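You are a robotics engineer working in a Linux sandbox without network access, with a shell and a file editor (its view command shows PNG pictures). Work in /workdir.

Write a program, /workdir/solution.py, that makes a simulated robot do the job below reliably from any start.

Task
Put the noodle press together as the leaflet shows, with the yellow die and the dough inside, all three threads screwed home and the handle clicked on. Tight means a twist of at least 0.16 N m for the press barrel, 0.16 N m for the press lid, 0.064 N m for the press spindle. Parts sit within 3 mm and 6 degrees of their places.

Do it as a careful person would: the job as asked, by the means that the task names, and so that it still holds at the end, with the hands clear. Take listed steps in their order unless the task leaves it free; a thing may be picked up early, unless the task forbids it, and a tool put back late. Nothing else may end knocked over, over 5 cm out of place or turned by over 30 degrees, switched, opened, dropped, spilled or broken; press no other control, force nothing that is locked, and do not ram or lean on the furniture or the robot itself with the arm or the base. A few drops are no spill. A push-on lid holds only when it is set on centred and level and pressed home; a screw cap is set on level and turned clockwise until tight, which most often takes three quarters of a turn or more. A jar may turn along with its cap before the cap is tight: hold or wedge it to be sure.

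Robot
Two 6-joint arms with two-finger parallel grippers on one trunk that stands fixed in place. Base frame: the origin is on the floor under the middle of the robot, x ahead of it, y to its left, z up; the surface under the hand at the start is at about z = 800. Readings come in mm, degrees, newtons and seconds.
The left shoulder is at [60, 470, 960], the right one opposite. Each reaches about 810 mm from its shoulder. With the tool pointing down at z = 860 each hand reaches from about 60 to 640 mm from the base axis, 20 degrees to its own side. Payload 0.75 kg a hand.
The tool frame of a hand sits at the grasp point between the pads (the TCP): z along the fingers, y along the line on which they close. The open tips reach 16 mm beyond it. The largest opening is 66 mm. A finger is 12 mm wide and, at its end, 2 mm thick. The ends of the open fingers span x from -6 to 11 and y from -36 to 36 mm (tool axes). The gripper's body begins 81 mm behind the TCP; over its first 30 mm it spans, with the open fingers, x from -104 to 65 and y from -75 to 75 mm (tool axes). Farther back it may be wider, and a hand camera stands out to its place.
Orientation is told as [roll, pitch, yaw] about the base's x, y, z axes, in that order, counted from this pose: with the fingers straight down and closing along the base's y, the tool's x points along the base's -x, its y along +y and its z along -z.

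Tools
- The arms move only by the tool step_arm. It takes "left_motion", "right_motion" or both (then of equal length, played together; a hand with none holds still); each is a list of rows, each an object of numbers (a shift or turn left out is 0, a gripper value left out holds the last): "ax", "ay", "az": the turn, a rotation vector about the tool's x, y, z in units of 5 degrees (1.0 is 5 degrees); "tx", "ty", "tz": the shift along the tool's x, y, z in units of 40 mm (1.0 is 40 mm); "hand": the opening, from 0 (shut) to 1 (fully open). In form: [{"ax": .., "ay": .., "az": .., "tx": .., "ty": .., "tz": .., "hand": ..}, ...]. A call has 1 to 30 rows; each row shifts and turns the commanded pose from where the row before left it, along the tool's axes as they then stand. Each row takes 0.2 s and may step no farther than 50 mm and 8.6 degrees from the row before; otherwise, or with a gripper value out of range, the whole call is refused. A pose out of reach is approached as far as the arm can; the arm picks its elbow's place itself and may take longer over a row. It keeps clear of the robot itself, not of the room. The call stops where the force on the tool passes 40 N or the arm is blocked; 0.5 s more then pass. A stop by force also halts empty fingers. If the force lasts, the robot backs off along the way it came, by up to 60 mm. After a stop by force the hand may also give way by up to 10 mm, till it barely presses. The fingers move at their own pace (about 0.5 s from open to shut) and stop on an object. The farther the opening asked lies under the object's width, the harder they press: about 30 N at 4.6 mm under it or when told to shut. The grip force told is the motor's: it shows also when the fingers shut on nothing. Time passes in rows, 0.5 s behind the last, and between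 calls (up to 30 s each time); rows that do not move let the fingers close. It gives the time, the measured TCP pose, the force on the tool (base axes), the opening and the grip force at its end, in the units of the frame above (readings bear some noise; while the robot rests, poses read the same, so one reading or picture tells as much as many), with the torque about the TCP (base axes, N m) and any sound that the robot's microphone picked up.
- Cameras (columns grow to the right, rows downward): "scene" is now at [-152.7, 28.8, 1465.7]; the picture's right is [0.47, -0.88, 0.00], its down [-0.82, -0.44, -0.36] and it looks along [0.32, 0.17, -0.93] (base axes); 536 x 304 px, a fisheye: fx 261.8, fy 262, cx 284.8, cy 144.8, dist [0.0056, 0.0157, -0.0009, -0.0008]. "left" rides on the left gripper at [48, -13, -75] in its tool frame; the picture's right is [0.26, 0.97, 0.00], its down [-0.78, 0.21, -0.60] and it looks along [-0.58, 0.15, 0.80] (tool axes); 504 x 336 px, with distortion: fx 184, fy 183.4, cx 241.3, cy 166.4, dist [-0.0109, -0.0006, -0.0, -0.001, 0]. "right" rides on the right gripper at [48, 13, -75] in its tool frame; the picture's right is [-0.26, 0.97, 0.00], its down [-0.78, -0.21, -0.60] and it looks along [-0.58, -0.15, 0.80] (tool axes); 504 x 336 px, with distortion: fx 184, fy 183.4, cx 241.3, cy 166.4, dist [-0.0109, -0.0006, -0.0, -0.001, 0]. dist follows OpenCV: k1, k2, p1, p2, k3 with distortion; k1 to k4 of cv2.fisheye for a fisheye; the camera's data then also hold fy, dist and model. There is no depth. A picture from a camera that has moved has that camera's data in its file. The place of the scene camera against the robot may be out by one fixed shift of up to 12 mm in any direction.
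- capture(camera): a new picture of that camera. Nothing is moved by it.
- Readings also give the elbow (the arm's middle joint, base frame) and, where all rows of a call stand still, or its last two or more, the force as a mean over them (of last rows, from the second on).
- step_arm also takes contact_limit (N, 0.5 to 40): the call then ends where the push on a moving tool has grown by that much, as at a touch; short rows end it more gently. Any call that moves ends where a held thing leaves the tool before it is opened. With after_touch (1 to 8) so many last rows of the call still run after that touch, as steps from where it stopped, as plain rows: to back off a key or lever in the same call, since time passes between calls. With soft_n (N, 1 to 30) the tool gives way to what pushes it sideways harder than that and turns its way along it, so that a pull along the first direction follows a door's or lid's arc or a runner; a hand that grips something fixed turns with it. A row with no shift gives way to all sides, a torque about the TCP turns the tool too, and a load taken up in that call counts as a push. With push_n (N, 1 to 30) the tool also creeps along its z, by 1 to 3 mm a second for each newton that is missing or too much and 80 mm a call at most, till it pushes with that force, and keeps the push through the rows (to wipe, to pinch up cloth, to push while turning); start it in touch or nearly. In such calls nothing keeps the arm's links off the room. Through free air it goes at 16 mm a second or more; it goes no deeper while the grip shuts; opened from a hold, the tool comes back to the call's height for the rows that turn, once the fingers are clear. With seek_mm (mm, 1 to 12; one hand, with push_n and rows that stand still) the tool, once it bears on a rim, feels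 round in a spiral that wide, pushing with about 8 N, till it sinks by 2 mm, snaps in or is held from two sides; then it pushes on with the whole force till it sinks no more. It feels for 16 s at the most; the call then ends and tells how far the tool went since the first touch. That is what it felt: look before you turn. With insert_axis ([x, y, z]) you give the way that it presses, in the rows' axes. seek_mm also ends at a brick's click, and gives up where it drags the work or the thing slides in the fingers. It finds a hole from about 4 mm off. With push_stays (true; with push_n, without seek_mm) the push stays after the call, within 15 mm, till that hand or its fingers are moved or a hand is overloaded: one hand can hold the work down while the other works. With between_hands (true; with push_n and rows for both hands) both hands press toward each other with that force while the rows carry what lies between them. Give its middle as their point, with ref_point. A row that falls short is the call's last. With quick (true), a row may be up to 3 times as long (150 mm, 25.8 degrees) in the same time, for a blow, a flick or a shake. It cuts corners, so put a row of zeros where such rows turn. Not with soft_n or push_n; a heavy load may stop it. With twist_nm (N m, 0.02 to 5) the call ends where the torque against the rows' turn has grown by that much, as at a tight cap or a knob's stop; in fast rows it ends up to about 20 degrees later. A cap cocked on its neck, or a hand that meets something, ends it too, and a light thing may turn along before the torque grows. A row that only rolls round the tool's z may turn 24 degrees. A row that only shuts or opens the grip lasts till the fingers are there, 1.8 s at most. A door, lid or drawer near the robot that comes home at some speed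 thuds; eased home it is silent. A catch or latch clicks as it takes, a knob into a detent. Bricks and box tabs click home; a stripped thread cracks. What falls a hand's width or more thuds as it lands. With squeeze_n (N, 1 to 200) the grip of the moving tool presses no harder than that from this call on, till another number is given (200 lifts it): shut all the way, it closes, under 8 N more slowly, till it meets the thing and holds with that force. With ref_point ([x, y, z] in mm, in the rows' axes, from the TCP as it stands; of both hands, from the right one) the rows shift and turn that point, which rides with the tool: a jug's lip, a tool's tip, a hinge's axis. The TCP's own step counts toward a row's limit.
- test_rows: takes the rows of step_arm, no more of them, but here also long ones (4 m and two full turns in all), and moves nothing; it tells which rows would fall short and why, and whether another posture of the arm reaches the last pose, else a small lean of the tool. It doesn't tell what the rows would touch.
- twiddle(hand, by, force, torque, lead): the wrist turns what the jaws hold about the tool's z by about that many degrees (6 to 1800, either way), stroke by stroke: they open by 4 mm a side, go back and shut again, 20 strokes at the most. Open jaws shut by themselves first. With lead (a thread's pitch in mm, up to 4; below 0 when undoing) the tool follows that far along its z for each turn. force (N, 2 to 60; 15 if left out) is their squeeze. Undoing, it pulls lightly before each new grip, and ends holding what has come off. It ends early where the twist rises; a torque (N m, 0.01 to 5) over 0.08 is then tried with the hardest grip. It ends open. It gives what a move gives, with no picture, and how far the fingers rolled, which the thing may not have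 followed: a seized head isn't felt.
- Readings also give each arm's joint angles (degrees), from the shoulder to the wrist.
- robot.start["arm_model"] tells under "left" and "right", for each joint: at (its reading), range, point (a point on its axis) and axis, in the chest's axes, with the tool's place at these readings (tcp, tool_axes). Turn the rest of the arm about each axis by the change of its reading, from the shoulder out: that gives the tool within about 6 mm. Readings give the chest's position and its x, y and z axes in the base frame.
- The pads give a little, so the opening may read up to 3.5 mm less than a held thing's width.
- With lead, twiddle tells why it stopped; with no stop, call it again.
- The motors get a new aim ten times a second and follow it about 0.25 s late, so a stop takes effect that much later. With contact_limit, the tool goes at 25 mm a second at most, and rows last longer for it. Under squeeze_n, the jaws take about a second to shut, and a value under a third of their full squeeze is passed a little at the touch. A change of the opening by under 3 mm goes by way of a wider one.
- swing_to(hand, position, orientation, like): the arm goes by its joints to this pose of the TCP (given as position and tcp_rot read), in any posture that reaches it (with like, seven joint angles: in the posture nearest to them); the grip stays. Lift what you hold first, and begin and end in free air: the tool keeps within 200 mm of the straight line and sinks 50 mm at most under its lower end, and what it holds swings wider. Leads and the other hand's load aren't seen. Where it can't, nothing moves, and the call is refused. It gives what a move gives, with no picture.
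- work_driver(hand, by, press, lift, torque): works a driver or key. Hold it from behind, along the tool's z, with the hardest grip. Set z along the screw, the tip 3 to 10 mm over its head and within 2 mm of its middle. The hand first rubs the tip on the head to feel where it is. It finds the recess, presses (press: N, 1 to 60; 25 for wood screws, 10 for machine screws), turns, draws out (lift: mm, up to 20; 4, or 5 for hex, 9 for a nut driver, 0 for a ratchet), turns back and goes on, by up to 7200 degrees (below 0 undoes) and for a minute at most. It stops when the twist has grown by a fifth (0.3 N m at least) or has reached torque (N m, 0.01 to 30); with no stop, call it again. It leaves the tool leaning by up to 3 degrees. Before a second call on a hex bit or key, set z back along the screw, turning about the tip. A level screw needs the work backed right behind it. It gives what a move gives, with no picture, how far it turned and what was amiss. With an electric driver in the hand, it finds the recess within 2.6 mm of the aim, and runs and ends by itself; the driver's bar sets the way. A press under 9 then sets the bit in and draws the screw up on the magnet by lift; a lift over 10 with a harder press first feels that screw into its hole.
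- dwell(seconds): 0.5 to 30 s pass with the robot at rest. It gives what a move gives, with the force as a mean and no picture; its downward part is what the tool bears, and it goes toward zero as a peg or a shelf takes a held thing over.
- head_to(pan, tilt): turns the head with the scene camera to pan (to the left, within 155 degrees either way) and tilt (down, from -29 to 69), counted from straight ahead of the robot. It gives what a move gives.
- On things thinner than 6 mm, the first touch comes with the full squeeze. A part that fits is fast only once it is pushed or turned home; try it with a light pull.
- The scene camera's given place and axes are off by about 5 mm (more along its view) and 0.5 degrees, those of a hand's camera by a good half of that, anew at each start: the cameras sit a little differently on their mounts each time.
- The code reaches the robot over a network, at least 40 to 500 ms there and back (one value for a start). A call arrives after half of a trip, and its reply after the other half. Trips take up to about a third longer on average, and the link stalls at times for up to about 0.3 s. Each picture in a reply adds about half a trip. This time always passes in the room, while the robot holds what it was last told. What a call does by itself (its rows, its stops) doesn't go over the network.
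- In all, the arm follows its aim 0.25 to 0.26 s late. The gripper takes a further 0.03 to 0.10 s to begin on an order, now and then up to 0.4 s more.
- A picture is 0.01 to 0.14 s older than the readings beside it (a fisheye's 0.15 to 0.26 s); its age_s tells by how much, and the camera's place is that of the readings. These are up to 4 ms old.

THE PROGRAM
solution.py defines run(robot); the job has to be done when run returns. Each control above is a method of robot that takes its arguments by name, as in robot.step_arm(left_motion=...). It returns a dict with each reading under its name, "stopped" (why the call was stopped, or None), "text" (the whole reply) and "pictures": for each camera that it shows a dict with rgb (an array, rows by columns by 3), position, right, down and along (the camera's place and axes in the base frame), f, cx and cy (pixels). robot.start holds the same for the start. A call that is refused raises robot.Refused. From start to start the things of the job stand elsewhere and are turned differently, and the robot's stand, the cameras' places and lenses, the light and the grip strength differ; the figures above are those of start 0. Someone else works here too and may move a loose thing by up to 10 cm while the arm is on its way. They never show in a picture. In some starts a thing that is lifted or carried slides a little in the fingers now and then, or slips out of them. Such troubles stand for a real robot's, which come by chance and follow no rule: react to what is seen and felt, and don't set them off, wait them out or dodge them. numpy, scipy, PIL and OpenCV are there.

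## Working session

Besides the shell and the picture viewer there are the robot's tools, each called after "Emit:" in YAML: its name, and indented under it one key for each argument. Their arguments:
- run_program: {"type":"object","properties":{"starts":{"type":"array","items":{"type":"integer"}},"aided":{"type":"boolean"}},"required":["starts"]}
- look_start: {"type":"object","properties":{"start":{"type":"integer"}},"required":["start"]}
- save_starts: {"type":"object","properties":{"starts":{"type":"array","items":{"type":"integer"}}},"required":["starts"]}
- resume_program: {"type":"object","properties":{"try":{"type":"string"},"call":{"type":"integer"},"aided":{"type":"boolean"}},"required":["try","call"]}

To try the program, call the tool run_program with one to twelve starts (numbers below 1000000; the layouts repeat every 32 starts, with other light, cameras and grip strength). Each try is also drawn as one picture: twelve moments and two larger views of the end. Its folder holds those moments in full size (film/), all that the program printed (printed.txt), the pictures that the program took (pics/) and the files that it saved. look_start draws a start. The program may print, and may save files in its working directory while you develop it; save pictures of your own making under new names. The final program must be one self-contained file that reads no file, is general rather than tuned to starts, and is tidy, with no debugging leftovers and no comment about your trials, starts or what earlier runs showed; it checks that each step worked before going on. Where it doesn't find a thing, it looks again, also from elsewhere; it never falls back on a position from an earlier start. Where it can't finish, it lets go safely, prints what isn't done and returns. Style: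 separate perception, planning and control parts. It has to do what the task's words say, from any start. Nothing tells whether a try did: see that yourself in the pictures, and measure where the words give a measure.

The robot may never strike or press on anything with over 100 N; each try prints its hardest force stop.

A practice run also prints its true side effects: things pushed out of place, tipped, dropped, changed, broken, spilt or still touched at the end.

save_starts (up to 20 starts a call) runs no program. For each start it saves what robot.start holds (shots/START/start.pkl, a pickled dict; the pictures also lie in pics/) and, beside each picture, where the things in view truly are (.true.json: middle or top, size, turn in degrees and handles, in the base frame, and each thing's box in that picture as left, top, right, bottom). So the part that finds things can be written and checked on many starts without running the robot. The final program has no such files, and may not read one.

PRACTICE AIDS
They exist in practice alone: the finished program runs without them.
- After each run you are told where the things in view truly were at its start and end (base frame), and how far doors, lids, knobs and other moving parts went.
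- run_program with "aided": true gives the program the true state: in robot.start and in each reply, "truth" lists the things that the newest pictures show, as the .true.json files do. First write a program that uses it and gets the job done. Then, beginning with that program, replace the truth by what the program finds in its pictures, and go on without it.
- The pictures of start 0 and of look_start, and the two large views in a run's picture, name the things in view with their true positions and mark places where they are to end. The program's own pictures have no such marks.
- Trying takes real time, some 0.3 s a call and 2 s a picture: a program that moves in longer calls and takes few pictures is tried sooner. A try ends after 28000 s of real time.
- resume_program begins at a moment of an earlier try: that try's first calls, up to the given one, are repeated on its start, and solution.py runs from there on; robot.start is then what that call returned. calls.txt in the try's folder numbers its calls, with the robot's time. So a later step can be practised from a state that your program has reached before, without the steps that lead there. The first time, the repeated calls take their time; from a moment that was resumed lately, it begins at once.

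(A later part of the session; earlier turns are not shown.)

```bash
cd /workdir; cat src/e_planning.py
```

```text
# ======================================================================================
# Planning
# ======================================================================================

PLENTY = 40.0       # clearances beyond this are not told apart
STROKE = 252.0      # how far the wrist turns in one go
STANDOFF = 45.0     # from how far back a part is approached


@lru_cache(maxsize=None)
def gripper_skin(opening):
    """Points on the gripper in the tool's frame, densest at the fingertips."""
    blades = fingers(opening)
    tips = np.vstack([blade.skin(4) for blade in blades[::2]])
    return np.vstack([tips[tips[:, 2] > -8]] + [blade.skin(13) for blade in blades] + [part.skin(26) for part in PALM])


def clearance(points, solids):
    """For each point, how far it is from the solids."""
    gaps = np.full(len(points), 2 * PLENTY)
    low, high = points.min(0), points.max(0)
    for solid in solids:
        middle, radius = solid.ball
        if norm(middle - np.clip(middle, low, high)) < radius + 2 * PLENTY:
            near = ((points - middle) ** 2).sum(1) < (radius + 2 * PLENTY) ** 2
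            gaps[near] = np.minimum(gaps[near], solid.distance(points[near]))
    return gaps


def aimed(bearing, lean, spin=0.0):
    """The orientation of a tool that points down, leans towards a bearing and is rolled about itself."""
    return turn(Z, bearing) @ turn(Y, -lean) @ DOWN @ turn(Z, spin)


def cheapest(options, surcharge):
    """Of (cost, option) pairs, the best once a surcharge is added that is slow to work out."""
    best = (np.inf, None)
    for cost, option in sorted(options, key=lambda pair: pair[0]):
        if cost >= best[0]:
            break
        best = min(best, (cost + surcharge(option), option), key=lambda pair: pair[0])
    return best


class Reach:
    """Tells where one arm can go, and by which way."""
    FOREARM = 32.0
    LEVERS = np.array([7, 9, 7, 5.4, 5.4, 5.4])     # mm at the tool for each degree of a joint
    FIELD = np.array([1.25, 0.87])      # half the picture's width and height, over the focal length
    SIGHT = unit([-0.31, 0, 0.95])      # in the tool's frame: the camera looks this way over the fingertips

    def __init__(self, side, calibration):
        self.side, self.calibration, self.arm = side, calibration, calibration.arms[side]

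    def joints(self, tool):
        q = self.calibration.joints(self.side, tool)
        return q if q is not None and self.arm.room(q) > 2 else None

    def strain(self, q):
        """How poorly the arm is placed for fine work: stretched, near a joint's end or with a straight wrist."""
        return (2.0 * ramp(q[2] - self.arm.crank, 50, 12) ** 2 + 1.5 * ramp(self.arm.room(q), 12, 0) ** 2
                + 2.0 * ramp(abs(q[4]), 28, 5) ** 2 + (q[3] / 90) ** 2 + 0.2 * (q[5] / 180) ** 2)

    def effort(self, *tools):
        """The greatest strain on a short way through those poses."""
        postures = []
        for tool in tools:
            postures.append(self.joints(tool))
            if postures[-1] is None or np.abs(postures[-1] - postures[0]).max() > 45:
                return np.inf
        return max(self.strain(q) for q in postures)

    def gap(self, q, opening, obstacles, load=None):
        """The clearance of the forearm, the gripper and its load (points in the tool's frame)."""
        elbow, wrist, tool = self.arm.links(q + self.calibration.errors(self.side, q))
        skin = gripper_skin(2 * round(opening / 2))
        points = apply(tool, skin if load is None else np.vstack([skin, load]))
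        return min(clearance(points, obstacles + TRUNK).min(), PLENTY,
                   clearance(np.linspace(elbow, wrist, 8), obstacles).min() - self.FOREARM)

    def crowding(self, tool, opening, things, floor):
        """The cost of working that near to the things and the floor; farther from the tips, more room is needed."""
        skin = gripper_skin(2 * round(opening / 2))
        points = apply(tool, skin)
        needed = 1.5 + 0.09 * np.linalg.norm(skin[:, ::2] - PINCH[:3:2, 3], axis=1)
        aside = (clearance(points, things + TRUNK) - needed).min()
        above = points[:, 2] - floor(points) - needed
        q = self.joints(tool)
        elbow, wrist, _ = self.arm.links(q + self.calibration.errors(self.side, q))
        forearm = np.linspace(elbow, wrist, 8)
        arm = min(clearance(forearm, things + TRUNK).min(), forearm[:, 2].min() - COUNTER - 28) - self.FOREARM - 12
        if min(aside, above.min(), arm) < 0:
            return np.inf
        return 1.5 * ramp(min(aside, arm), 14, 0) ** 2 + 0.6 * ramp(above[skin[:, 2] < -20].min(), 20, 0) + ramp(above.min(), 3, 0)

    def sight(self, tool, points, screens):
        """The share of the points that the hand's camera has in its picture, not hidden by the screens."""
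        camera = tool @ self.calibration.mounts[self.side]
        own = apply(inv(camera), points)
        seen = (np.abs(own[:, :2]) < own[:, 2:] * self.FIELD).all(1)
        return np.mean(seen & (np.min([solid.entry(camera[:3, 3], points) for solid in screens], 0) > 1))

    def between(self, start, goal, pace, eased=False):
        """Joint readings from start (left out) to goal, no joint moving the tool by much more than pace in each.

        An eased way begins and ends gently: the shoulder is slower off the mark than the elbow, which makes the hand dip.
        """
        travel = norm(self.arm.forward(goal)[:3, 3] - self.arm.forward(start)[:3, 3])
        count = int(np.ceil(max((np.abs(goal - start) * self.LEVERS).max() / pace, travel / pace, 1))) + 2 * eased
        speeds = np.minimum(np.arange(1, count + 1) / 4, np.arange(count, 0, -1) / 2).clip(0, 1) if eased else np.ones(count)
        return list(start + np.outer(np.cumsum(speeds) / speeds.sum(), goal - start))

    def raised(self, q, height, drawn):
        """Readings with the tool lifted to a height, and drawn in towards the shoulder at least that far."""
        tool = self.calibration.tool(self.side, q)
        inward = unit((self.arm.shoulder - tool[:3, 3]) * [1, 1, 0])
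        for further in (0, 15, 30, 60, 100, 150):
            lifted = self.joints(pose(inward * (drawn + further) + Z * max(height - tool[2, 3], 0)) @ tool)
            if lifted is not None and np.abs(lifted - q)[3:].max() < 90:
                return lifted
        return None

    def route(self, start, goal, opening, obstacles, load=None, margin=25.0):
        """Corner postures of the lowest way to the goal that keeps the margin, else of the clearest; or None."""
        ends = [self.calibration.tool(self.side, q)[:3, 3] for q in (start, goal)]
        end_gaps = [self.gap(q, opening, obstacles, load) for q in (start, goal)]

        def spare(corners, beat):
            least = np.inf
            for a, b in zip([start] + corners, corners):
                for q in self.between(a, b, 25):
                    place = self.calibration.tool(self.side, q)[:3, 3]
                    wanted = min([margin] + [gap - 3 + 0.15 * norm(place - end) for gap, end in zip(end_gaps, ends)])
                    least = min(least, self.gap(q, opening, obstacles, load) - wanted)
                    if least < beat:
                        return least
            return least

        top = max(end[2] for end in ends)
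        options = [[goal]]
        for drawn, height in product((0, 90), top + np.array([0, 40, 90, 150, 230])):
            up, down = self.raised(start, height, drawn), self.raised(goal, height, drawn)
            lift, sink = (self.raised(q, min(height, end[2] + 90), 0) for q, end in zip((start, goal), ends))
            options.append([lift, up, down, sink, goal] if drawn else [up, down, goal])
        best, most = None, -0.6 * margin
        for corners in options:
            corners = [q for q in corners if q is not None]
            if (least := spare(corners, most)) > most:
                best, most = corners, least
                if most >= 0:
                    break
        return best

    def viewpoints(self, target, distance, obstacles, screens, start, earlier=(), slant=33.0):
        """Postures from which the camera sees the target, the best first; earlier lines of sight are shunned."""
        bearing = heading(target - self.arm.shoulder)
        around = target + 12 * np.array([X, -X, Y, -Y])
        options = []
        for swung, lean, spin in product((0, -30, 30, -60, 60), (-15, 0, 15, 30, 45, 60), (0, -50, 50, -100, 100, -150, 150)):
            tool = aimed(bearing + swung, lean, spin)
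            sight = tool[:3, :3] @ self.SIGHT
            eye = target - sight * distance
            tool[:3, 3] = eye - tool[:3, :3] @ self.calibration.mounts[self.side][:3, 3]
            q = self.joints(tool)
            if q is not None:
                alike = sum(4 * ramp(angle_between(sight, other), 50, 0) ** 2 for other in earlier)
                hidden = np.mean(np.min([solid.entry(eye, around) for solid in screens] + [np.ones(4)], 0) < 0.9)
                cost = ((angle_between(sight, -Z) - slant) / 18) ** 2 + np.abs(q - start).max() / 150
                options.append((cost + alike + 12 * hidden + 0.5 * self.strain(q), q))
        for _, q in sorted(options, key=lambda option: option[0]):
            if self.gap(q, MAX_OPENING, obstacles) > 22:
                yield q


@dataclass
class Grasp:
    """A planned pick: the part's pose is turned about its axis so that the grip applies as it stands."""
    side: str
    where: np.ndarray
    grip: Grip

    @property
    def tool(self):
        return self.where @ self.grip.tool

    @property
    def opening(self):
        return min(MAX_OPENING, self.grip.width + 18)


@lru_cache(maxsize=None)
def fits_round(part, grip):
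    """Whether the fingers can get to a grip and close on it without meeting the part elsewhere."""
    widths = (grip.width + 2, (grip.width + min(MAX_OPENING, grip.width + 18)) / 2, min(MAX_OPENING, grip.width + 18))
    ways = [(0, width) for width in widths] + [(back, widths[-1]) for back in (8, 16, 28)]
    return all(clearance(apply(grip.tool @ shift(z=-back), gripper_skin(2 * round(width / 2))), part.solids).min() > 0.3
               for back, width in ways)


class Planner:
    """Chooses grasps, the way a part is set on or put down, and the place for the press."""
    TURNS = [turn(Z, angle) for angle in range(0, 360, 15)]

    def __init__(self, scene, reaches):
        self.scene, self.reaches = scene, reaches
        self.blocked = []       # tool poses that the hand did not get to

    def grasp(self, part, where, further, things=None, sides=("left", "right")):
        """The best grasp and its cost; further(side, grip) is the cost of what follows."""
        things = self.scene.things(part) if things is None else things
        ends = [where] + [part.upended(where)] * (part is DOUGH)
        spins = self.TURNS[::12] if part is HANDLE else self.TURNS
        further = lru_cache(maxsize=None)(further)
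        options = []
        for side, end, spin, grip in product(sides, ends, spins, part.grips):
            grasp = Grasp(side, end @ spin, grip)
            tool = grasp.tool
            askew = abs(tool[2, 1])
            if tool[2, 2] > -0.3 or askew > 0.45 or not fits_round(part, grip):
                continue
            effort = self.reaches[side].effort(tool, tool @ shift(z=-STANDOFF), shift(z=20) @ tool)
            shunned = sum(3 for other in self.blocked
                          if norm(other[:3, 3] - tool[:3, 3]) < 25 and abs(other[:3, 1] @ tool[:3, 1]) > 0.85)
            options.append((grip.cost + 0.6 * effort + 3 * askew + shunned, grasp))

        def surcharge(grasp):
            cost = further(grasp.side, grasp.grip)
            for back, opening, weight in ((0, grasp.opening, 1), (20, grasp.opening, 0), (STANDOFF, MAX_OPENING, 0)):
                if np.isfinite(cost):
                    crowding = self.reaches[grasp.side].crowding(grasp.tool @ shift(z=-back), opening, things,
                                                                 lambda points: self.scene.ground.floor(points, part, where))
                    cost += crowding if weight or np.isinf(crowding) else 0
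            return cost

        return cheapest(options, surcharge)

    def placing(self, side, part, tool, width, goals, above, drawback=lambda where: 0.0):
        """The cost and the best of the goal poses, turned about the vertical, for a part held by that tool pose."""
        reach, things = self.reaches[side], self.scene.things(part)

        def surcharge(where):
            if part is HANDLE and clearance(apply(where, part.skin[::4]), things + TRUNK).min() < 12 and where[2, 3] < COUNTER + 50:
                return np.inf
            return drawback(where) + reach.crowding(where @ tool, min(width + 8, MAX_OPENING), things,
                                                    lambda points: COUNTER + BOARD * (self.scene.ground.room(points, 1000) < 4))

        @lru_cache(maxsize=None)
        def best_turn(index):
            turned = [about(part.middle(goals[index][1]), spin) @ goals[index][1] for spin in self.TURNS]
            return cheapest([(reach.effort(shift(z=above) @ where @ tool, where @ tool, where @ tool @ shift(z=-20)), where)
                             for where in turned], surcharge)

        cost, index = cheapest([(cost, index) for index, (cost, _) in enumerate(goals)], lambda index: best_turn(index)[0])
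        return cost, None if index is None else best_turn(index)[1]

    def setting_on(self, side, step, tool, width):
        """The cost and the pose for setting a held part on: the camera has to see the stand, and the handle lies along it."""
        stand = self.scene.stand
        level = step.rim - 4 if step.part is PISTON else max(step.rest, step.rim - 22)

        def drawback(where):
            above = shift(z=step.hover - level) @ where
            screens = placed(step.part.solids, above) + placed(fingers(width), above @ tool)
            sight = self.reaches[side].sight(above @ tool, apply(stand, PLATE_RIM), screens)
            across = step.part is HANDLE and abs(where[:3, 0] @ stand[:3, 1]) > 0.1
            return (np.inf if sight < 0.12 else 3 * ramp(sight, 0.5, 0.12)) + 3 * across

        return self.placing(side, step.part, tool, width, [(0, stand @ shift(z=level))], step.hover - level, drawback)

    def lowest_level(self, step, where, tool, width):
        """How deep a part can be brought before the fingers, about to open, come near the press."""
        points = apply(inv(self.scene.stand) @ where @ tool, gripper_skin(2 * round(min(width + 5, MAX_OPENING) / 2)))
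        level = step.rim - 4
        while level > step.rest and clearance(points + Z * (level - 1 + COUNTER - where[2, 3]), self.scene.landmark()).min() > 1.5:
            level -= 1
        return max(level, step.rest)

    def direct(self, step):
        """The best grasp with which a part can be set on at once, and its cost."""
        return self.grasp(step.part, self.scene.places[step.part],
                          lambda side, grip: self.setting_on(side, step, grip.tool, grip.width)[0] + 0.7 * (side == "right"))

    def rests(self, part):
        """Level spots from which the left hand can take a part well, with their costs."""
        ground, things, reach = self.scene.ground, self.scene.things(part), self.reaches["left"]
        radius = 25 if part is HANDLE else np.hypot(*part.skin[:, :2].T).max()
        spots = ground.level_spots(radius + 4)
        spots = spots[np.linalg.norm((spots - reach.arm.shoulder)[:, :2], axis=1) < 600]
        free = np.min([clearance(spots + Z * height, things) for height in (5, 35, 66)], 0) - radius
        options = []
        for spot, gap in zip(spots[free > 15], free[free > 15]):
            tool = pose(spot + Z * part.grips[0].tool[2, 3], aimed(heading(spot - reach.arm.shoulder), 0))
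            cost = 0.6 * reach.effort(tool @ shift(z=-STANDOFF)) + ramp(gap, 50, 15) + ramp(spot[0] - ground.edge, 110, 35)
            options.append((cost + norm(spot - self.scene.stand[:3, 3]) / 500, spot))
        chosen = []
        for cost, spot in sorted(options, key=lambda option: option[0]):
            if np.isfinite(cost) and all(norm(spot - other) > 45 for _, other in chosen):
                chosen.append((cost, spot))
        return chosen

    def putting_down(self, side, part, tool, width, rests):
        """The cost and the pose for putting a held part down: upright if it can be, else tipped or on its side."""
        across = unit(tool[:3, 1] * [1, 1, 0])
        rests = [(cost, spot) for cost, spot in rests if norm(spot - self.reaches[side].arm.shoulder) < 760]
        tipping = np.degrees(np.arctan2(np.hypot(*part.skin[part.skin[:, 2] < 1, :2].T).max(), part.height / 2))
        goals = []
        for angle in (0, 15, -15, 30, -30, 45, -45, 90, -90, 135, -135, 180):
            posture = turn(across, angle) @ shift(z=-part.height / 2)
            posture = shift(z=-part.lowest(posture)) @ posture
            cost = abs(angle) / 12 if abs(angle) < tipping - 8 else 5 if abs(angle) == 90 else 9
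            if -0.3 > (posture @ tool)[2, 2]:
                goals += [(cost + more, pose(spot) @ posture) for more, spot in rests[:14 if angle == 0 else 4]]
        return self.placing(side, part, tool, width, goals, 30)

    def relay(self, part):
        """The best grasp for bringing a part to a better place, and its cost."""
        rests = self.rests(part)
        return self.grasp(part, self.scene.places[part],
                          lambda side, grip: self.putting_down(side, part, grip.tool, grip.width, rests)[0])

    def turning(self, step):
        """The grasp for turning a part on the press from above, with the wrist wound back, or None.

        A slight lean spares a stretched arm.
        """
        plain, reach = step.part.grips[0], self.reaches["left"]
        grip = Grip(pose(plain.tool[2, 3] * Z, plain.tool), plain.width, 0)
        seat = self.scene.stand @ shift(z=self.scene.fitted[step.part][2, 3])
        pinch = apply(seat @ grip.tool, PINCH[2, 3] * Z)
        sideways = np.cross(unit((pinch - reach.arm.shoulder) * [1, 1, 0]), Z)
        options = []
        for lean, spin in product((0, 2, 4, 6), self.TURNS):
            grasp = Grasp("left", about(pinch, rot(sideways * lean)) @ seat @ spin, grip)
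            q = reach.joints(grasp.tool)
            if q is not None and abs(reach.arm.mirror * q[5] + STROKE / 2) < 9:
                options.append((0.25 * lean, grasp))
        return cheapest(options, lambda grasp: reach.effort(grasp.tool, shift(z=8) @ grasp.tool))[1]

    def pressing(self, top):
        """The cost, and the hand and its pose, for pressing on a spot with the shut fingertips."""
        options = []
        for (side, reach), lean, spin in product(self.reaches.items(), (0, 10, 20, 30, 40), (0, 90, -90)):
            tool = pose(top[:3, 3], aimed(heading(top[:3, 3] - reach.arm.shoulder), lean, spin)) @ shift(-3, 0, -17)
            options.append((reach.effort(tool, shift(z=35) @ tool) + lean / 30 + 0.5 * (side == "right"), (side, tool)))
        return min(options, key=lambda option: option[0])

    def site_cost(self, places):
        """How poorly the arms can work on a press that stands at those places."""
        spans = {}
        for side, step, lean in (("left", STEPS[-2], 0), ("right", STEPS[-1], 50)):
            arm, tool = self.reaches[side].arm, step.part.grips[0].tool
            ahead = np.linalg.norm(places[..., :2] - arm.shoulder[:2], axis=-1) - arm.hand * np.sin(np.radians(lean))
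            up = COUNTER + step.rim + tool[2, 3] + arm.hand * np.cos(np.radians(lean)) - arm.shoulder[2]
            spans[side] = np.hypot(ahead, up) - arm.upper - arm.fore
        return (2.5 * ramp(spans["left"], -50, -5) ** 2 + 10 * ramp(spans["left"], -5, 100)
                + 1.5 * ramp(spans["right"], -45, -5) ** 2 + 4 * ramp(places[..., 0], 290, 240))

    def dragging(self, handhold):
        """A grasp on the press and a free way to slide it to where the arms work clearly better on it, or None."""
        stand, ground, others = self.scene.stand, self.scene.ground, self.scene.others(*self.scene.fitted)
        ways = np.array(tiles((-180, 60), (-60, 220), 5, 0))
        costs = self.site_cost(stand[:3, 3] + ways) - self.site_cost(stand[:3, 3]) + np.linalg.norm(ways, axis=1) / 200
        ways, costs = ways[costs < -1], costs[costs < -1]
        feet = STAND.skin[STAND.skin[:, 2] < 1]
        overhang = 22.0 * (np.abs(feet[:, 1]) > 40)
        feet, skin = apply(stand, feet), apply(stand, STAND.skin[::2])
        shares = np.linspace(0, 1, 9)
        rooms = ground.room(feet + shares[:, None, None, None] * ways[:, None], overhang).min(2)
        free = (rooms >= np.minimum(rooms[0], 6)).all(0)
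        costs += ramp(ground.room(feet + ways[:, None]).min(1), 8, -16)
        outline = box(-85, 85, -72, 72, 0, 300).moved(stand)
        loose = np.vstack([apply(where, part.skin[::3]) for part, where in self.scene.places.items()] + [0 * Z])

        @lru_cache(maxsize=None)
        def best_grasp(index):
            gaps = [clearance(skin + share * ways[index], others).min() for share in shares]
            apart, apart_now = (outline.distance(loose - way).min() for way in (ways[index], 0))
            if min(gaps) < min(gaps[0], 8) or apart < min(apart_now, 15):
                return np.inf, None
            options = []
            for (side, reach), spin, grip in product(self.reaches.items(), self.TURNS[::2], HANDHOLDS[handhold]):
                grasp = Grasp(side, stand @ spin, grip)
                effort = reach.effort(grasp.tool, grasp.tool @ shift(z=-STANDOFF), pose(1.2 * ways[index]) @ grasp.tool)
                options.append((0.3 * (grip.cost + effort) + 1.5 * ramp(apart, 45, 15), grasp))
            return cheapest(options, lambda grasp: 0.3 * sum(
                self.reaches[grasp.side].crowding(pose(way) @ grasp.tool, grasp.opening, others, lambda points: COUNTER)
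                for way in (0 * Z, ways[index])))

        cost, index = cheapest(list(zip(costs[free], np.flatnonzero(free))), lambda index: best_grasp(index)[0])
        return (best_grasp(index)[1], ways[index]) if cost < -0.5 else None
```

```bash
cd /workdir; cat src/f_control.py
```

```text
# ======================================================================================
# Control
# ======================================================================================

def told_tool(reply, side):
    turned = Rotation.from_euler("xyz", reply[side + "_tcp_rot"], degrees=True).as_matrix()
    return pose(reply[side + "_position"], turned @ DOWN[:3, :3])


def row(step):
    return dict(zip(("tx", "ty", "tz", "ax", "ay", "az"), map(float, np.r_[step[:3] / 40, step[3:] / 5])))


STILL = {"tz": 0.0}


class Trouble(Exception):
    """Something went wrong that another attempt may mend."""


@dataclass
class Load:
    """A part in a hand."""
    part: Part
    pose: np.ndarray        # in the tool's frame
    width: float


class Hand:
    """Moves one arm to true poses, allowing for the calibration and for the friction of the joints."""
    FRICTION = np.array([0.12, 0.58, 0.42, 0.14, 0.24, 0.08])
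    SAG = np.array([0, -0.5, 0.2, 0, 0, 0])

    def __init__(self, robot, side, arm, calibration):
        self.robot, self.side, self.arm, self.calibration = robot, side, arm, calibration
        self.reach = Reach(side, calibration)
        self.band = self.FRICTION.copy()
        self.wound = np.zeros(6)        # where each joint is in its dead band, from -1 to 1
        self.load = None
        self.snapped = False            # whether a catch was heard to take
        self.read(robot.start)

    def read(self, reply):
        self.reply = reply
        self.q = self.sharpened(np.delete(reply[self.side + "_joint angles"], 2), told_tool(reply, self.side))
        self.opening = reply[self.side + "_opening"]
        self.force = np.array(reply[self.side + "_ft_force"])
        self.torque = np.array(reply[self.side + "_ft_torque"])
        self.snapped |= "snap" in str(reply.get("heard"))
        return reply

    def sharpened(self, q, tool):
        """Joint angles near q that agree with the tool's pose, which is told more finely."""
        scale = np.array([1, 1, 1, 2, 2, 2])
        here = self.arm.forward(q)
        jacobian = np.array([offset(here, self.arm.forward(q + 0.01 * e)) * scale for e in np.eye(6)]).T / 0.01
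        return q + np.linalg.solve(jacobian.T @ jacobian + 0.3 * np.eye(6), jacobian.T @ (offset(here, tool) * scale))

    @property
    def tool(self):
        return self.calibration.tool(self.side, self.q)

    def call(self, rows, **options):
        return self.read(self.robot.step_arm(**{self.side + "_motion": rows}, **options))

    def follow(self, path, rest=0, opening=None, **options):
        """Runs through a list of joint readings; False if the arm was stopped on the way."""
        begin, wound = self.q, self.wound
        previous, rows = begin, []
        aim = self.arm.forward(begin + self.SAG + self.band * wound)
        for q in path:
            change = q - previous
            wound = np.where(np.abs(change) > 0.02, np.sign(change), wound)
            goal = self.arm.forward(q + self.SAG + self.band * wound)
            step = offset(aim, goal)
            count = int(np.ceil(max(norm(step[:3]) / 49, norm(step[3:]) / 8.4, 1e-9)))
            for k in range(count):
                part = offset(aim, goal) / (count - k)
                rows.append(row(part))
                aim = nudge(aim, part)
            previous = q
        rows += [STILL] * rest
        if opening is not None:
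            rows[0] = dict(rows[0], hand=float(opening / MAX_OPENING))
        for first in range(0, len(rows), 30):
            reply = self.call(rows[first:first + 30], **options)
            if reply["stopped"] or any("out of reach" in key for key in reply):
                self.wound = np.zeros(6)
                return False
        self.note_lag(begin, path[-1], wound)
        return True

    def note_lag(self, begin, goal, wound):
        """Joints that moved are at the edge of their dead band; the others are somewhere inside it."""
        moved, swung = self.q - begin, np.abs(wound - self.wound)
        if np.abs(moved).max() < 8:
            beyond = np.clip((self.q - goal) * wound, -0.4, 0.4) + 0.03
            self.band = np.clip(self.band - 0.12 * beyond * swung, 0.3 * self.FRICTION, 2 * self.FRICTION)
        inside = np.clip(wound + (goal - self.q) / self.band, -1, 1)
        self.wound = np.where((np.abs(moved) > 0.05) & (moved * wound > 0), wound, inside)

    def line(self, goal, pace=30.0, turn_pace=6.0):
        """Joint readings along the straight way to a true pose, or None if it leaves the arm's reach."""
        start = self.tool
        step = offset(start, goal)
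        count = int(np.ceil(max(norm(step[:3]) / pace, norm(step[3:]) / turn_pace, 1e-9)))
        path = [self.calibration.joints(self.side, nudge(start, step * (k + 1) / count)) for k in range(count)]
        return None if any(q is None for q in path) else path

    def slide(self, goal, pace=30.0, **options):
        path = self.line(goal, pace)
        return path is not None and self.follow(path, **options)

    def approach(self, goal):
        """Glides in along the tool's axis in ever shorter legs; False if it meets something well before the goal."""
        if self.slide(goal @ shift(z=-25), 12):
            for gap in (10, 3, 0):
                leg = goal @ shift(z=-gap)
                if not self.slide(leg, 4, contact_limit=6) and (self.near(goal) or not self.slide(leg, 3, contact_limit=6)):
                    break
        return self.near(goal)

    def near(self, goal):
        return norm(offset(goal, self.tool)[:3] / [4, 5, 4.5]) < 1

    def drag(self, way):
        """Slides what the hand holds along the counter, and then lets the arm's spring relax; gives how far it went."""
        start, asked = self.tool[:3, 3], np.zeros(3)
        for _ in range(4):
            left = (start + way - self.tool[:3, 3]) * [1, 1, 0]
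            if norm(left) < 4:
                break
            if not self.slide(pose(left) @ self.tool, 8, rest=1):
                return self.tool[:3, 3] - start
            asked += left
        went = (self.tool[:3, 3] - start) * [1, 1, 0]
        self.slide(pose(went - asked) @ self.tool, 8, rest=1)
        return went

    def withdraw(self, way):
        """Backs off along a way (in the base frame), as far as the arm reaches."""
        for share in (1, 0.75, 0.5, 0.25):
            if self.reach.joints(pose(share * way) @ self.tool) is not None:
                return self.slide(pose(share * way) @ self.tool, 15, rest=1)
        return False

    def press(self, force, rows=2, **options):
        """Pushes straight down with that force."""
        self.call([STILL] * rows, push_n=force, insert_axis=(-self.tool[2, :3]).tolist(), **options)
        self.wound = np.zeros(6)
        return self.reply

    def roll(self, angle, pace=23.0, pitch=0.0, **options):
        """Turns the wrist, clockwise as seen from behind, and follows a thread of that pitch; gives how far it turned."""
        before, count = self.q[5], max(1, int(np.ceil(abs(angle) / pace - 1e-6)))
        if self.call([row(np.array([0, 0, pitch / 360, 0, 0, 1]) * angle / count)] * count, **options)["stopped"]:
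            self.wound = np.zeros(6)
        return self.arm.mirror * (self.q[5] - before)

    def travel(self, corners, pace=40.0):
        """Moves by the joints through those postures; False if the arm was stopped or did not get there."""
        path = []
        for a, b in zip([self.q] + corners, corners):
            if np.abs(b - a).max() > 0.01:
                path += self.reach.between(a, b, pace, eased=True)
        if path and not self.follow(path, rest=1):
            return False
        if np.abs(self.q - corners[-1]).max() > 20:
            goal = self.arm.forward(corners[-1] + self.SAG)
            turned = Rotation.from_matrix(goal[:3, :3] @ DOWN[:3, :3].T).as_euler("xyz", degrees=True)
            try:
                self.read(self.robot.swing_to(hand=self.side, position=goal[:3, 3].tolist(), orientation=turned.tolist(),
                                              like=np.insert(corners[-1], 2, 0).tolist()))
            except self.robot.Refused:
                return False
            self.wound = np.zeros(6)
        return np.abs(self.q - corners[-1]).max() <= 20

    def open_to(self, width, **options):
        return self.call([{"hand": float(np.clip(width / MAX_OPENING, 0, 1))}], **options)

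    def look(self):
        picture = self.robot.capture(camera=self.side)["pictures"][self.side]
        self.q = self.sharpened(self.q, told_pose(picture) @ inv(self.calibration.mounts[self.side]))
        return View(picture, self.calibration.camera(self.side, self.q), placed(fingers(self.opening), self.tool))


class Body:
    """Brings the arms where they are wanted, one at a time, and uses their cameras to keep the scene true."""
    SIDES = {"right": -1, "left": 1}
    FIRST_VIEWS = {"left": ((290, 30), (230, 35), (200, 20), (200, 45), (200, 30)),
                   "right": ((300, 45), (240, 45), (220, 35), (220, 55), (220, 45))}

    def __init__(self, robot):
        self.robot = robot
        reply = robot.dwell(seconds=1)
        arms = {side: Arm(side, robot.start) for side in self.SIDES}
        pictures = {side: robot.capture(camera=side)["pictures"][side] for side in self.SIDES}
        mounts = {side: inv(told_tool(reply, side)) @ told_pose(pictures[side]) for side in self.SIDES}
        self.calibration = Calibration(arms, mounts)
        for side in self.SIDES:
            self.calibration.set_mount(side, *fit_mount([(pictures[side], reply[side + "_opening"])], mounts[side]))
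        self.hands = {side: Hand(robot, side, arms[side], self.calibration) for side in self.SIDES}
        self.scene = Scene(self.calibration)
        self.out = set(self.SIDES)      # the arms that are not parked
        self.head_shift = np.eye(4)

    def go(self, hand, q):
        """Travels to a posture round the things; False if there is no way."""
        load = hand.load and apply(hand.load.pose, hand.load.part.skin[::3])
        corners = q is not None and hand.reach.route(hand.q, q, hand.opening, self.scene.obstacles(), load)
        if corners and not hand.travel(corners):
            raise Trouble("the arm was stopped on its way")
        return bool(corners)

    def reach(self, hand, tool):
        if not self.go(hand, hand.reach.joints(tool)):
            raise Trouble("there is no way for the arm")

    def park(self, but=None):
        for side in sorted(self.out - {but}):
            self.reach(self.hands[side], pose((270, 470 * self.SIDES[side], 1130), DOWN))
            self.out.remove(side)

    def hand(self, side):
        """The hand of that side, once the other is out of its way."""
        self.park(but=side)
        self.out.add(side)
        return self.hands[side]

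    def head_view(self, pan=8):
        self.park()
        self.robot.head_to(pan=pan, tilt=46)
        self.robot.dwell(seconds=0.5)
        picture = self.robot.capture(camera="scene")["pictures"]["scene"]
        return View(picture, self.head_shift @ told_pose(picture))

    def view(self, hand, target, distance, slant=33.0, earlier=(), screens=()):
        """A view of a point, from another side than the earlier views; None if the hand gets to no such place."""
        sights = [unit(target - view.eye) for view in earlier]
        postures = hand.reach.viewpoints(target, distance, self.scene.obstacles(), list(screens), hand.q, sights, slant)
        return hand.look() if any(self.go(hand, q) for q in islice(postures, 4)) else None

    def overview(self, hand):
        """Views of the hand's half of the counter from high up, with the readings at which they were taken."""
        shots = []
        for y, lean in ((420, -10), (420, 22), (170, 22), (170, -10)):
            if self.go(hand, hand.reach.joints(pose((290, y * self.SIDES[hand.side], 1140), aimed(0, lean)))):
                shots.append((hand.look(), hand.q))
        return shots

    def sight_press(self, hand, view):
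        """Finds the press in a hand's newest view and corrects the calibration by it; gives its pose as seen, or None."""
        carried = placed(hand.load.part.solids, hand.tool @ hand.load.pose) if hand.load else []
        fit = self.scene.find_press(view, carried)
        if fit.score < STAND.sure:
            return None
        seen = inv(view.camera) @ fit.pose
        if not self.calibration.observe(hand.side, hand.q, seen, fit.information):
            self.calibration.set_stand(fit.pose, 8, 4)
            self.calibration.loosen_arm(hand.side, 0.3)
            self.calibration.observe(hand.side, hand.q, seen, fit.information)
        view.move(self.calibration.camera(hand.side, hand.q))
        return view.camera @ seen

    def calibrate(self, hand):
        """Views the stand from several sides; gives the views with their readings."""
        shots, sightings = [], 0
        for distance, slant in self.FIRST_VIEWS[hand.side] * 2:
            view = self.view(hand, apply(self.scene.stand, 70 * Z), distance, slant, [view for view, _ in shots])
            if view is not None:
                shots.append((view, hand.q))
                sightings += self.sight_press(hand, view) is not None
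            if sightings == 5:
                return shots
        if sightings < 2:
            raise Trouble(f"the {hand.side} hand's camera does not find the stand")
        return shots

    def survey(self):
        """Finds the stand, calibrates the arms on it, maps the counter and finds the things on it."""
        scene = self.scene
        for pan in (8, -15, 30):
            head = self.head_view(pan)
            stand = find_large(head, STAND, tiles((200, 650), (-300, 600), 150, COUNTER), 75)
            if stand.score > STAND.sure - 0.1:
                break
        else:
            raise Trouble("the stand is not to be seen")
        self.calibration.set_stand(stand.pose, 10, 4)
        leaflet = find_large(head, LEAFLET, tiles((400, 800), (200, 700), 100, COUNTER), 50, scene.things())
        if leaflet.score > LEAFLET.sure:
            scene.places[LEAFLET] = leaflet.pose
        shots = {side: self.overview(self.hand(side)) + self.calibrate(self.hands[side]) for side in self.SIDES}
        for side in self.SIDES:
            for view, q in shots[side]:
                view.move(self.calibration.camera(side, q))
        views = [view for side in self.SIDES for view, _ in shots[side]]
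        if norm(scene.stand[:3, 3] - stand.pose[:3, 3]) < 28:
            self.head_shift = pose(scene.stand[:3, 3] - stand.pose[:3, 3])
            head.move(self.head_shift @ head.camera)
            scene.places = {part: self.head_shift @ where for part, where in scene.places.items()}
        scene.ground = Ground(views, scene.things(), scene.stand)
        wide = [view for side in self.SIDES for view, _ in shots[side][:4]]
        scene.take_stock(PARTS, [head] + wide, [head] + views)
        scene.take_stock([HOLDER], [head], [head] + views)

    def search(self, part):
        """Looks for a part all over the counter."""
        views = [self.head_view()] + [view for side in self.SIDES for view, _ in self.overview(self.hand(side))]
        self.scene.take_stock([part], views, views)
        if part not in self.scene.places:
            raise Trouble(f"the {part.name} is not to be seen")

    def inspect(self, hand, part):
        """Looks closely at a loose part from two sides; gives the views, or None if it is not where it was."""
        scene, views = self.scene, []
        where = scene.places[part]
        middle, screens = part.middle(where), scene.things(part)
        for distance in (230, 180):
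            views += filter(None, [self.view(hand, middle, distance, earlier=views, screens=screens)])
        if not views:
            raise Trouble(f"the camera does not get near the {part.name}")
        fit = examine(part, views, np.r_[middle[:2], max(part.lowest(where), COUNTER)], 60, screens, guesses=[where])
        if fit.score > part.sure and scene.possible(part, fit.pose):
            scene.places[part] = settled(part, fit.pose, views, screens)
            return views if norm(part.middle(fit.pose) - middle) < 35 else None
        del scene.places[part]
        return None
```

```bash
cd /workdir; cat src/d_scene.py
```

```text
# ======================================================================================
# Perception: what stands where
# ======================================================================================

def tiles(xs, ys, step, level=COUNTER + BOARD / 2):
    """The middles of the squares that cover a stretch of the counter."""
    return [np.array([x, y, level]) for x in np.arange(*xs, step) + step / 2 for y in np.arange(*ys, step) + step / 2]


def find_large(view, part, centres, reach, screens=()):
    """The best fit of a large upright thing in a single view."""
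    fits = [refine([view], part.solids, fit.pose, (15, 15, 5, 0.7, 0.7, 5), (6, 4, 3, 2, 1, 0.8), screens)
            for fit in distinct(part, search(view, part, centres, reach, screens), 3, 1)]
    return max(fits, key=lambda fit: fit.score, default=Fit(np.eye(4)))


def levelled(part, where):
    """A pose made truly upright if it is nearly so."""
    return about(apply(where, Z * 0.8 * part.height), swing(where[:3, 2], Z)) @ where if tilt(where) < 5.5 else where


def settled(part, where, views, screens):
    """A fitted pose with the right end up, for the parts whose ends look much alike."""
    if part is BARREL and tilt(where) > 60 and thread_on_top(views, where, screens) < 0:
        where = part.upended(where)
    if part in (BARREL, DOUGH) and tilt(where) > 110:
        where = part.upended(where)
    return levelled(part, where)


def refit_held(view, part, tool, held, screens):
    """The fit of a part between the fingers, where it may have slid or swung; its pose is in the tool's frame."""
    solids, fits = placed(part.solids, inv(PINCH) @ held), []
    for slid in [np.eye(4)] + [shift(z=down) @ turn(Y, swung) for down in (0, 7) for swung in (0, -14, 14, -32, 32)][1:]:
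        fits.append(refine([view], solids, tool @ PINCH @ slid, (2.5, 0.6, 2.5, 1.5, 4, 1.5), (3, 2, 1.5, 1, 0.8), screens))
        if fits[0].score > part.sure + 0.1:
            break
    best = max(fits, key=lambda fit: fit.score * (1 if fit is fits[0] else 0.8))
    return Fit(inv(tool) @ best.pose @ inv(PINCH) @ held, best.score, best.share)


class Ground:
    """A map of the counter from the hands' views: where it is bare or plain, and where its front edge runs."""
    CELL = 4.0
    XS, YS = np.arange(132, 780, CELL), np.arange(-520, 760, CELL)

    def __init__(self, views, screens, stand):
        self.cells = np.stack(np.meshgrid(self.XS, self.YS, [COUNTER + 3], indexing="ij"), -1)[:, :, 0]
        lights, edges = [], []
        for view in views:
            light, uv = blur(view.rgb.max(2).astype(np.float32), 0.7), view.project(self.cells)
            hidden = (sample(view.covered(view.screens + screens), uv) > 0) | ((uv < 0) | (uv > view.size - 1)).any(-1)
            hidden |= (self.cells - view.eye) @ view.camera[:3, 2] < 20
            lights.append(np.ma.array(sample(light / np.percentile(light, 97), uv), mask=hidden))
            steep = np.linalg.norm(np.dstack(gradients(blur(view.lab, 0.7))), axis=2)
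            edges.append(np.ma.array(cv2.dilate(sample(steep, uv), np.ones((3, 3))), mask=hidden))
        lights = np.ma.stack(lights)
        middling = np.ma.median(lights, 0)
        known = np.float32(~np.ma.getmaskarray(middling))
        filled = np.where(known, middling.filled(0), (blur(middling.filled(0) * known, 4) + 1e-3) / (blur(known, 4) + 1e-3))
        self.bright = cv2.morphologyEx(np.uint8(filled > 0.5), cv2.MORPH_OPEN, np.ones((3, 3)))

        darkening = np.ma.clip(np.ma.log((lights[:, :-2] + 0.05) / (lights[:, 2:] + 0.05)), -0.3, 0.3)
        darkening = darkening[:, :, np.abs(self.YS - 100) < 400].mean((0, 2)).filled(0) * (self.XS[1:-1] < stand[0, 3] - 50)
        self.edge = max(self.XS[1:-1][np.flatnonzero(darkening >= 0.75 * darkening.max())[-1]], BASE_FRONT + 10)
        self.bright[self.XS < self.edge + 8] = 0
        self.rooms = self._extents(self.bright == 0)
        self.plains = self._extents(np.ma.median(np.ma.stack(edges), 0).filled(np.inf) < 5)

    def _extents(self, mask):
        """For each cell, how far the mask reaches round it."""
        return self.CELL * cv2.distanceTransform(np.pad(np.uint8(mask), 1), cv2.DIST_L2, 5)[1:-1, 1:-1]

    def level_spots(self, radius):
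        """Places on the counter or on a board that are plain that far round."""
        ahead = self.cells[..., 0]
        spots = np.dstack([self.cells[..., :2], COUNTER + BOARD * self.bright])
        wanted = (self.plains > radius) & (ahead > max(self.edge + 35, BASE_FRONT + 60)) & (ahead < self.edge + 360)
        return spots[::3, ::3][wanted[::3, ::3]]

    def _at(self, image, points):
        return image[tuple(np.clip(np.round((points[..., k] - steps[0]) / self.CELL).astype(int), 0, len(steps) - 1)
                           for k, steps in enumerate((self.XS, self.YS)))]

    def room(self, points, overhang=0.0):
        """How far the bare counter reaches round the points."""
        return np.minimum(self._at(self.rooms, points), points[..., 0] - self.edge + overhang)

    def floor(self, points, part, where):
        """The height of the floor under the points, judged by a part that rests on it or on a board."""
        on_board = self._at(self.bright, apply(where, part.skin)).mean() > 0.6 and not 8 < tilt(where) < 70
        return part.lowest(where) + BOARD * self._at(self.bright, points) * (not on_board)


class Scene:
    """What is known of the things on the counter."""
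    DOUBT = 0.04        # a thing seen from afar may score that much less

    def __init__(self, calibration):
        self.calibration = calibration
        self.places = {}        # loose things: their poses
        self.fitted = {}        # parts on the press: their poses in the stand's frame
        self.fast = []          # those of them that are screwed home
        self.ground = None

    @property
    def stand(self):
        return self.calibration.stand()

    def landmark(self):
        """The stand and what is fast on it, in the stand's frame."""
        return STAND.solids + [solid for part in self.fast for solid in placed(part.solids, self.fitted[part])]

    def others(self, *without):
        """The solids of all things but the landmark."""
        poses = {**self.places, **{part: self.stand @ where for part, where in self.fitted.items() if part not in self.fast}}
        return [solid for part, where in poses.items() if part not in without for solid in placed(part.solids, where)]

    def things(self, *without):
        return placed(self.landmark(), self.stand) + self.others(*without)

    def obstacles(self, *without):
        """What to keep clear of on the way: the things, what lies low on the counter, and what stands at its back."""
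        if self.ground is None:
            return self.things(*without) + [box(0, 1500, -1500, 1500, 0, COUNTER + 112)]
        return self.things(*without) + [box(0, 1500, -1500, 1500, 0, COUNTER + 28),
                                        box(self.ground.edge + 470, 1500, -1500, 1500, 0, COUNTER + 300)]

    def find_press(self, view, carried):
        """The fit of the landmark in a view; the search widens till it is found."""
        landmark, screens, fits = self.landmark(), self.others() + carried, []
        for guess in (lambda: self.stand, lambda: search_stand(view, STAND.solids, self.stand, 36),
                      lambda: find_large(view, STAND, [self.stand[:3, 3]], 120, carried).pose):
            fits.append(refine([view], landmark, guess(), screens=screens))
            if fits[-1].score > STAND.sure + 0.15:
                break
        return max(fits, key=lambda fit: fit.score)

    def find_on_press(self, step, view, seat):
        """The fit of a part that was set on, in the stand's frame; seat is the stand's pose in that view."""
        part, spin = step.part, pose(rotation=self.fitted[step.part])
        screens = placed(self.landmark(), seat) + self.others(*self.fitted)
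        levels = [step.home] if step.inside else np.linspace(step.home, step.rim, int((step.rim - step.home) / 7) + 2)
        fits = [refine([view], part.solids, seat @ shift(z=level) @ spin, (1.5, 1.5, 4, 3, 3, 10), (3, 2, 1.5, 1, 0.8), screens)
                for level in levels]
        best = max(fits, key=lambda fit: fit.score)
        return Fit(inv(seat) @ best.pose, best.score, best.share)

    def take_stock(self, parts, searched, views):
        for part in parts:
            fit = self.find(part, searched, views)
            if fit.score > part.sure - self.DOUBT:
                self.places[part] = settled(part, fit.pose, views, self.things(part))

    def find(self, part, searched, views):
        """Looks for a part all over the counter: the searched views name places, and all views judge them."""
        screens, tried, best = self.things(part), [], Fit(np.eye(4))
        for view in searched:
            size = 180 if view.fisheye else 120
            centres = tiles((self.ground.edge - 10, self.ground.edge + 440), (-460, 660), size) + [apply(self.stand, 70 * Z)]
            centres = np.array(centres)[view.shows(np.array(centres)) | view.fisheye]
            fits = search(view, part, centres, size / 2, screens) if len(centres) else []
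            first = len(tried)
            for fit in fits:
                middle = part.middle(fit.pose)
                if len(tried) >= first + (5 if view.fisheye else 3) or fit.score < 0.4 * fits[0].score:
                    break
                if any(norm(middle - other) < 40 for other in tried):
                    continue
                tried.append(middle)
                seeing = witnesses(part, fit.pose, views, screens)
                if len(seeing) > 1:
                    fit = examine(part, seeing, np.r_[middle[:2], part.lowest(fit.pose)], 30, screens, slack=3)
                    if fit.score > best.score and self.possible(part, fit.pose):
                        best = fit
                    if best.score > part.sure + 0.12:
                        return best
            if best.score > part.sure - self.DOUBT:
                break
        return best

    def possible(self, part, where):
        """Whether the part could be there: not sunk into the counter or into another thing."""
        middle = part.middle(where)[None]
        return part.lowest(where) > COUNTER - 16 and all(solid.distance(middle)[0] > 0 for solid in self.things(part))
```

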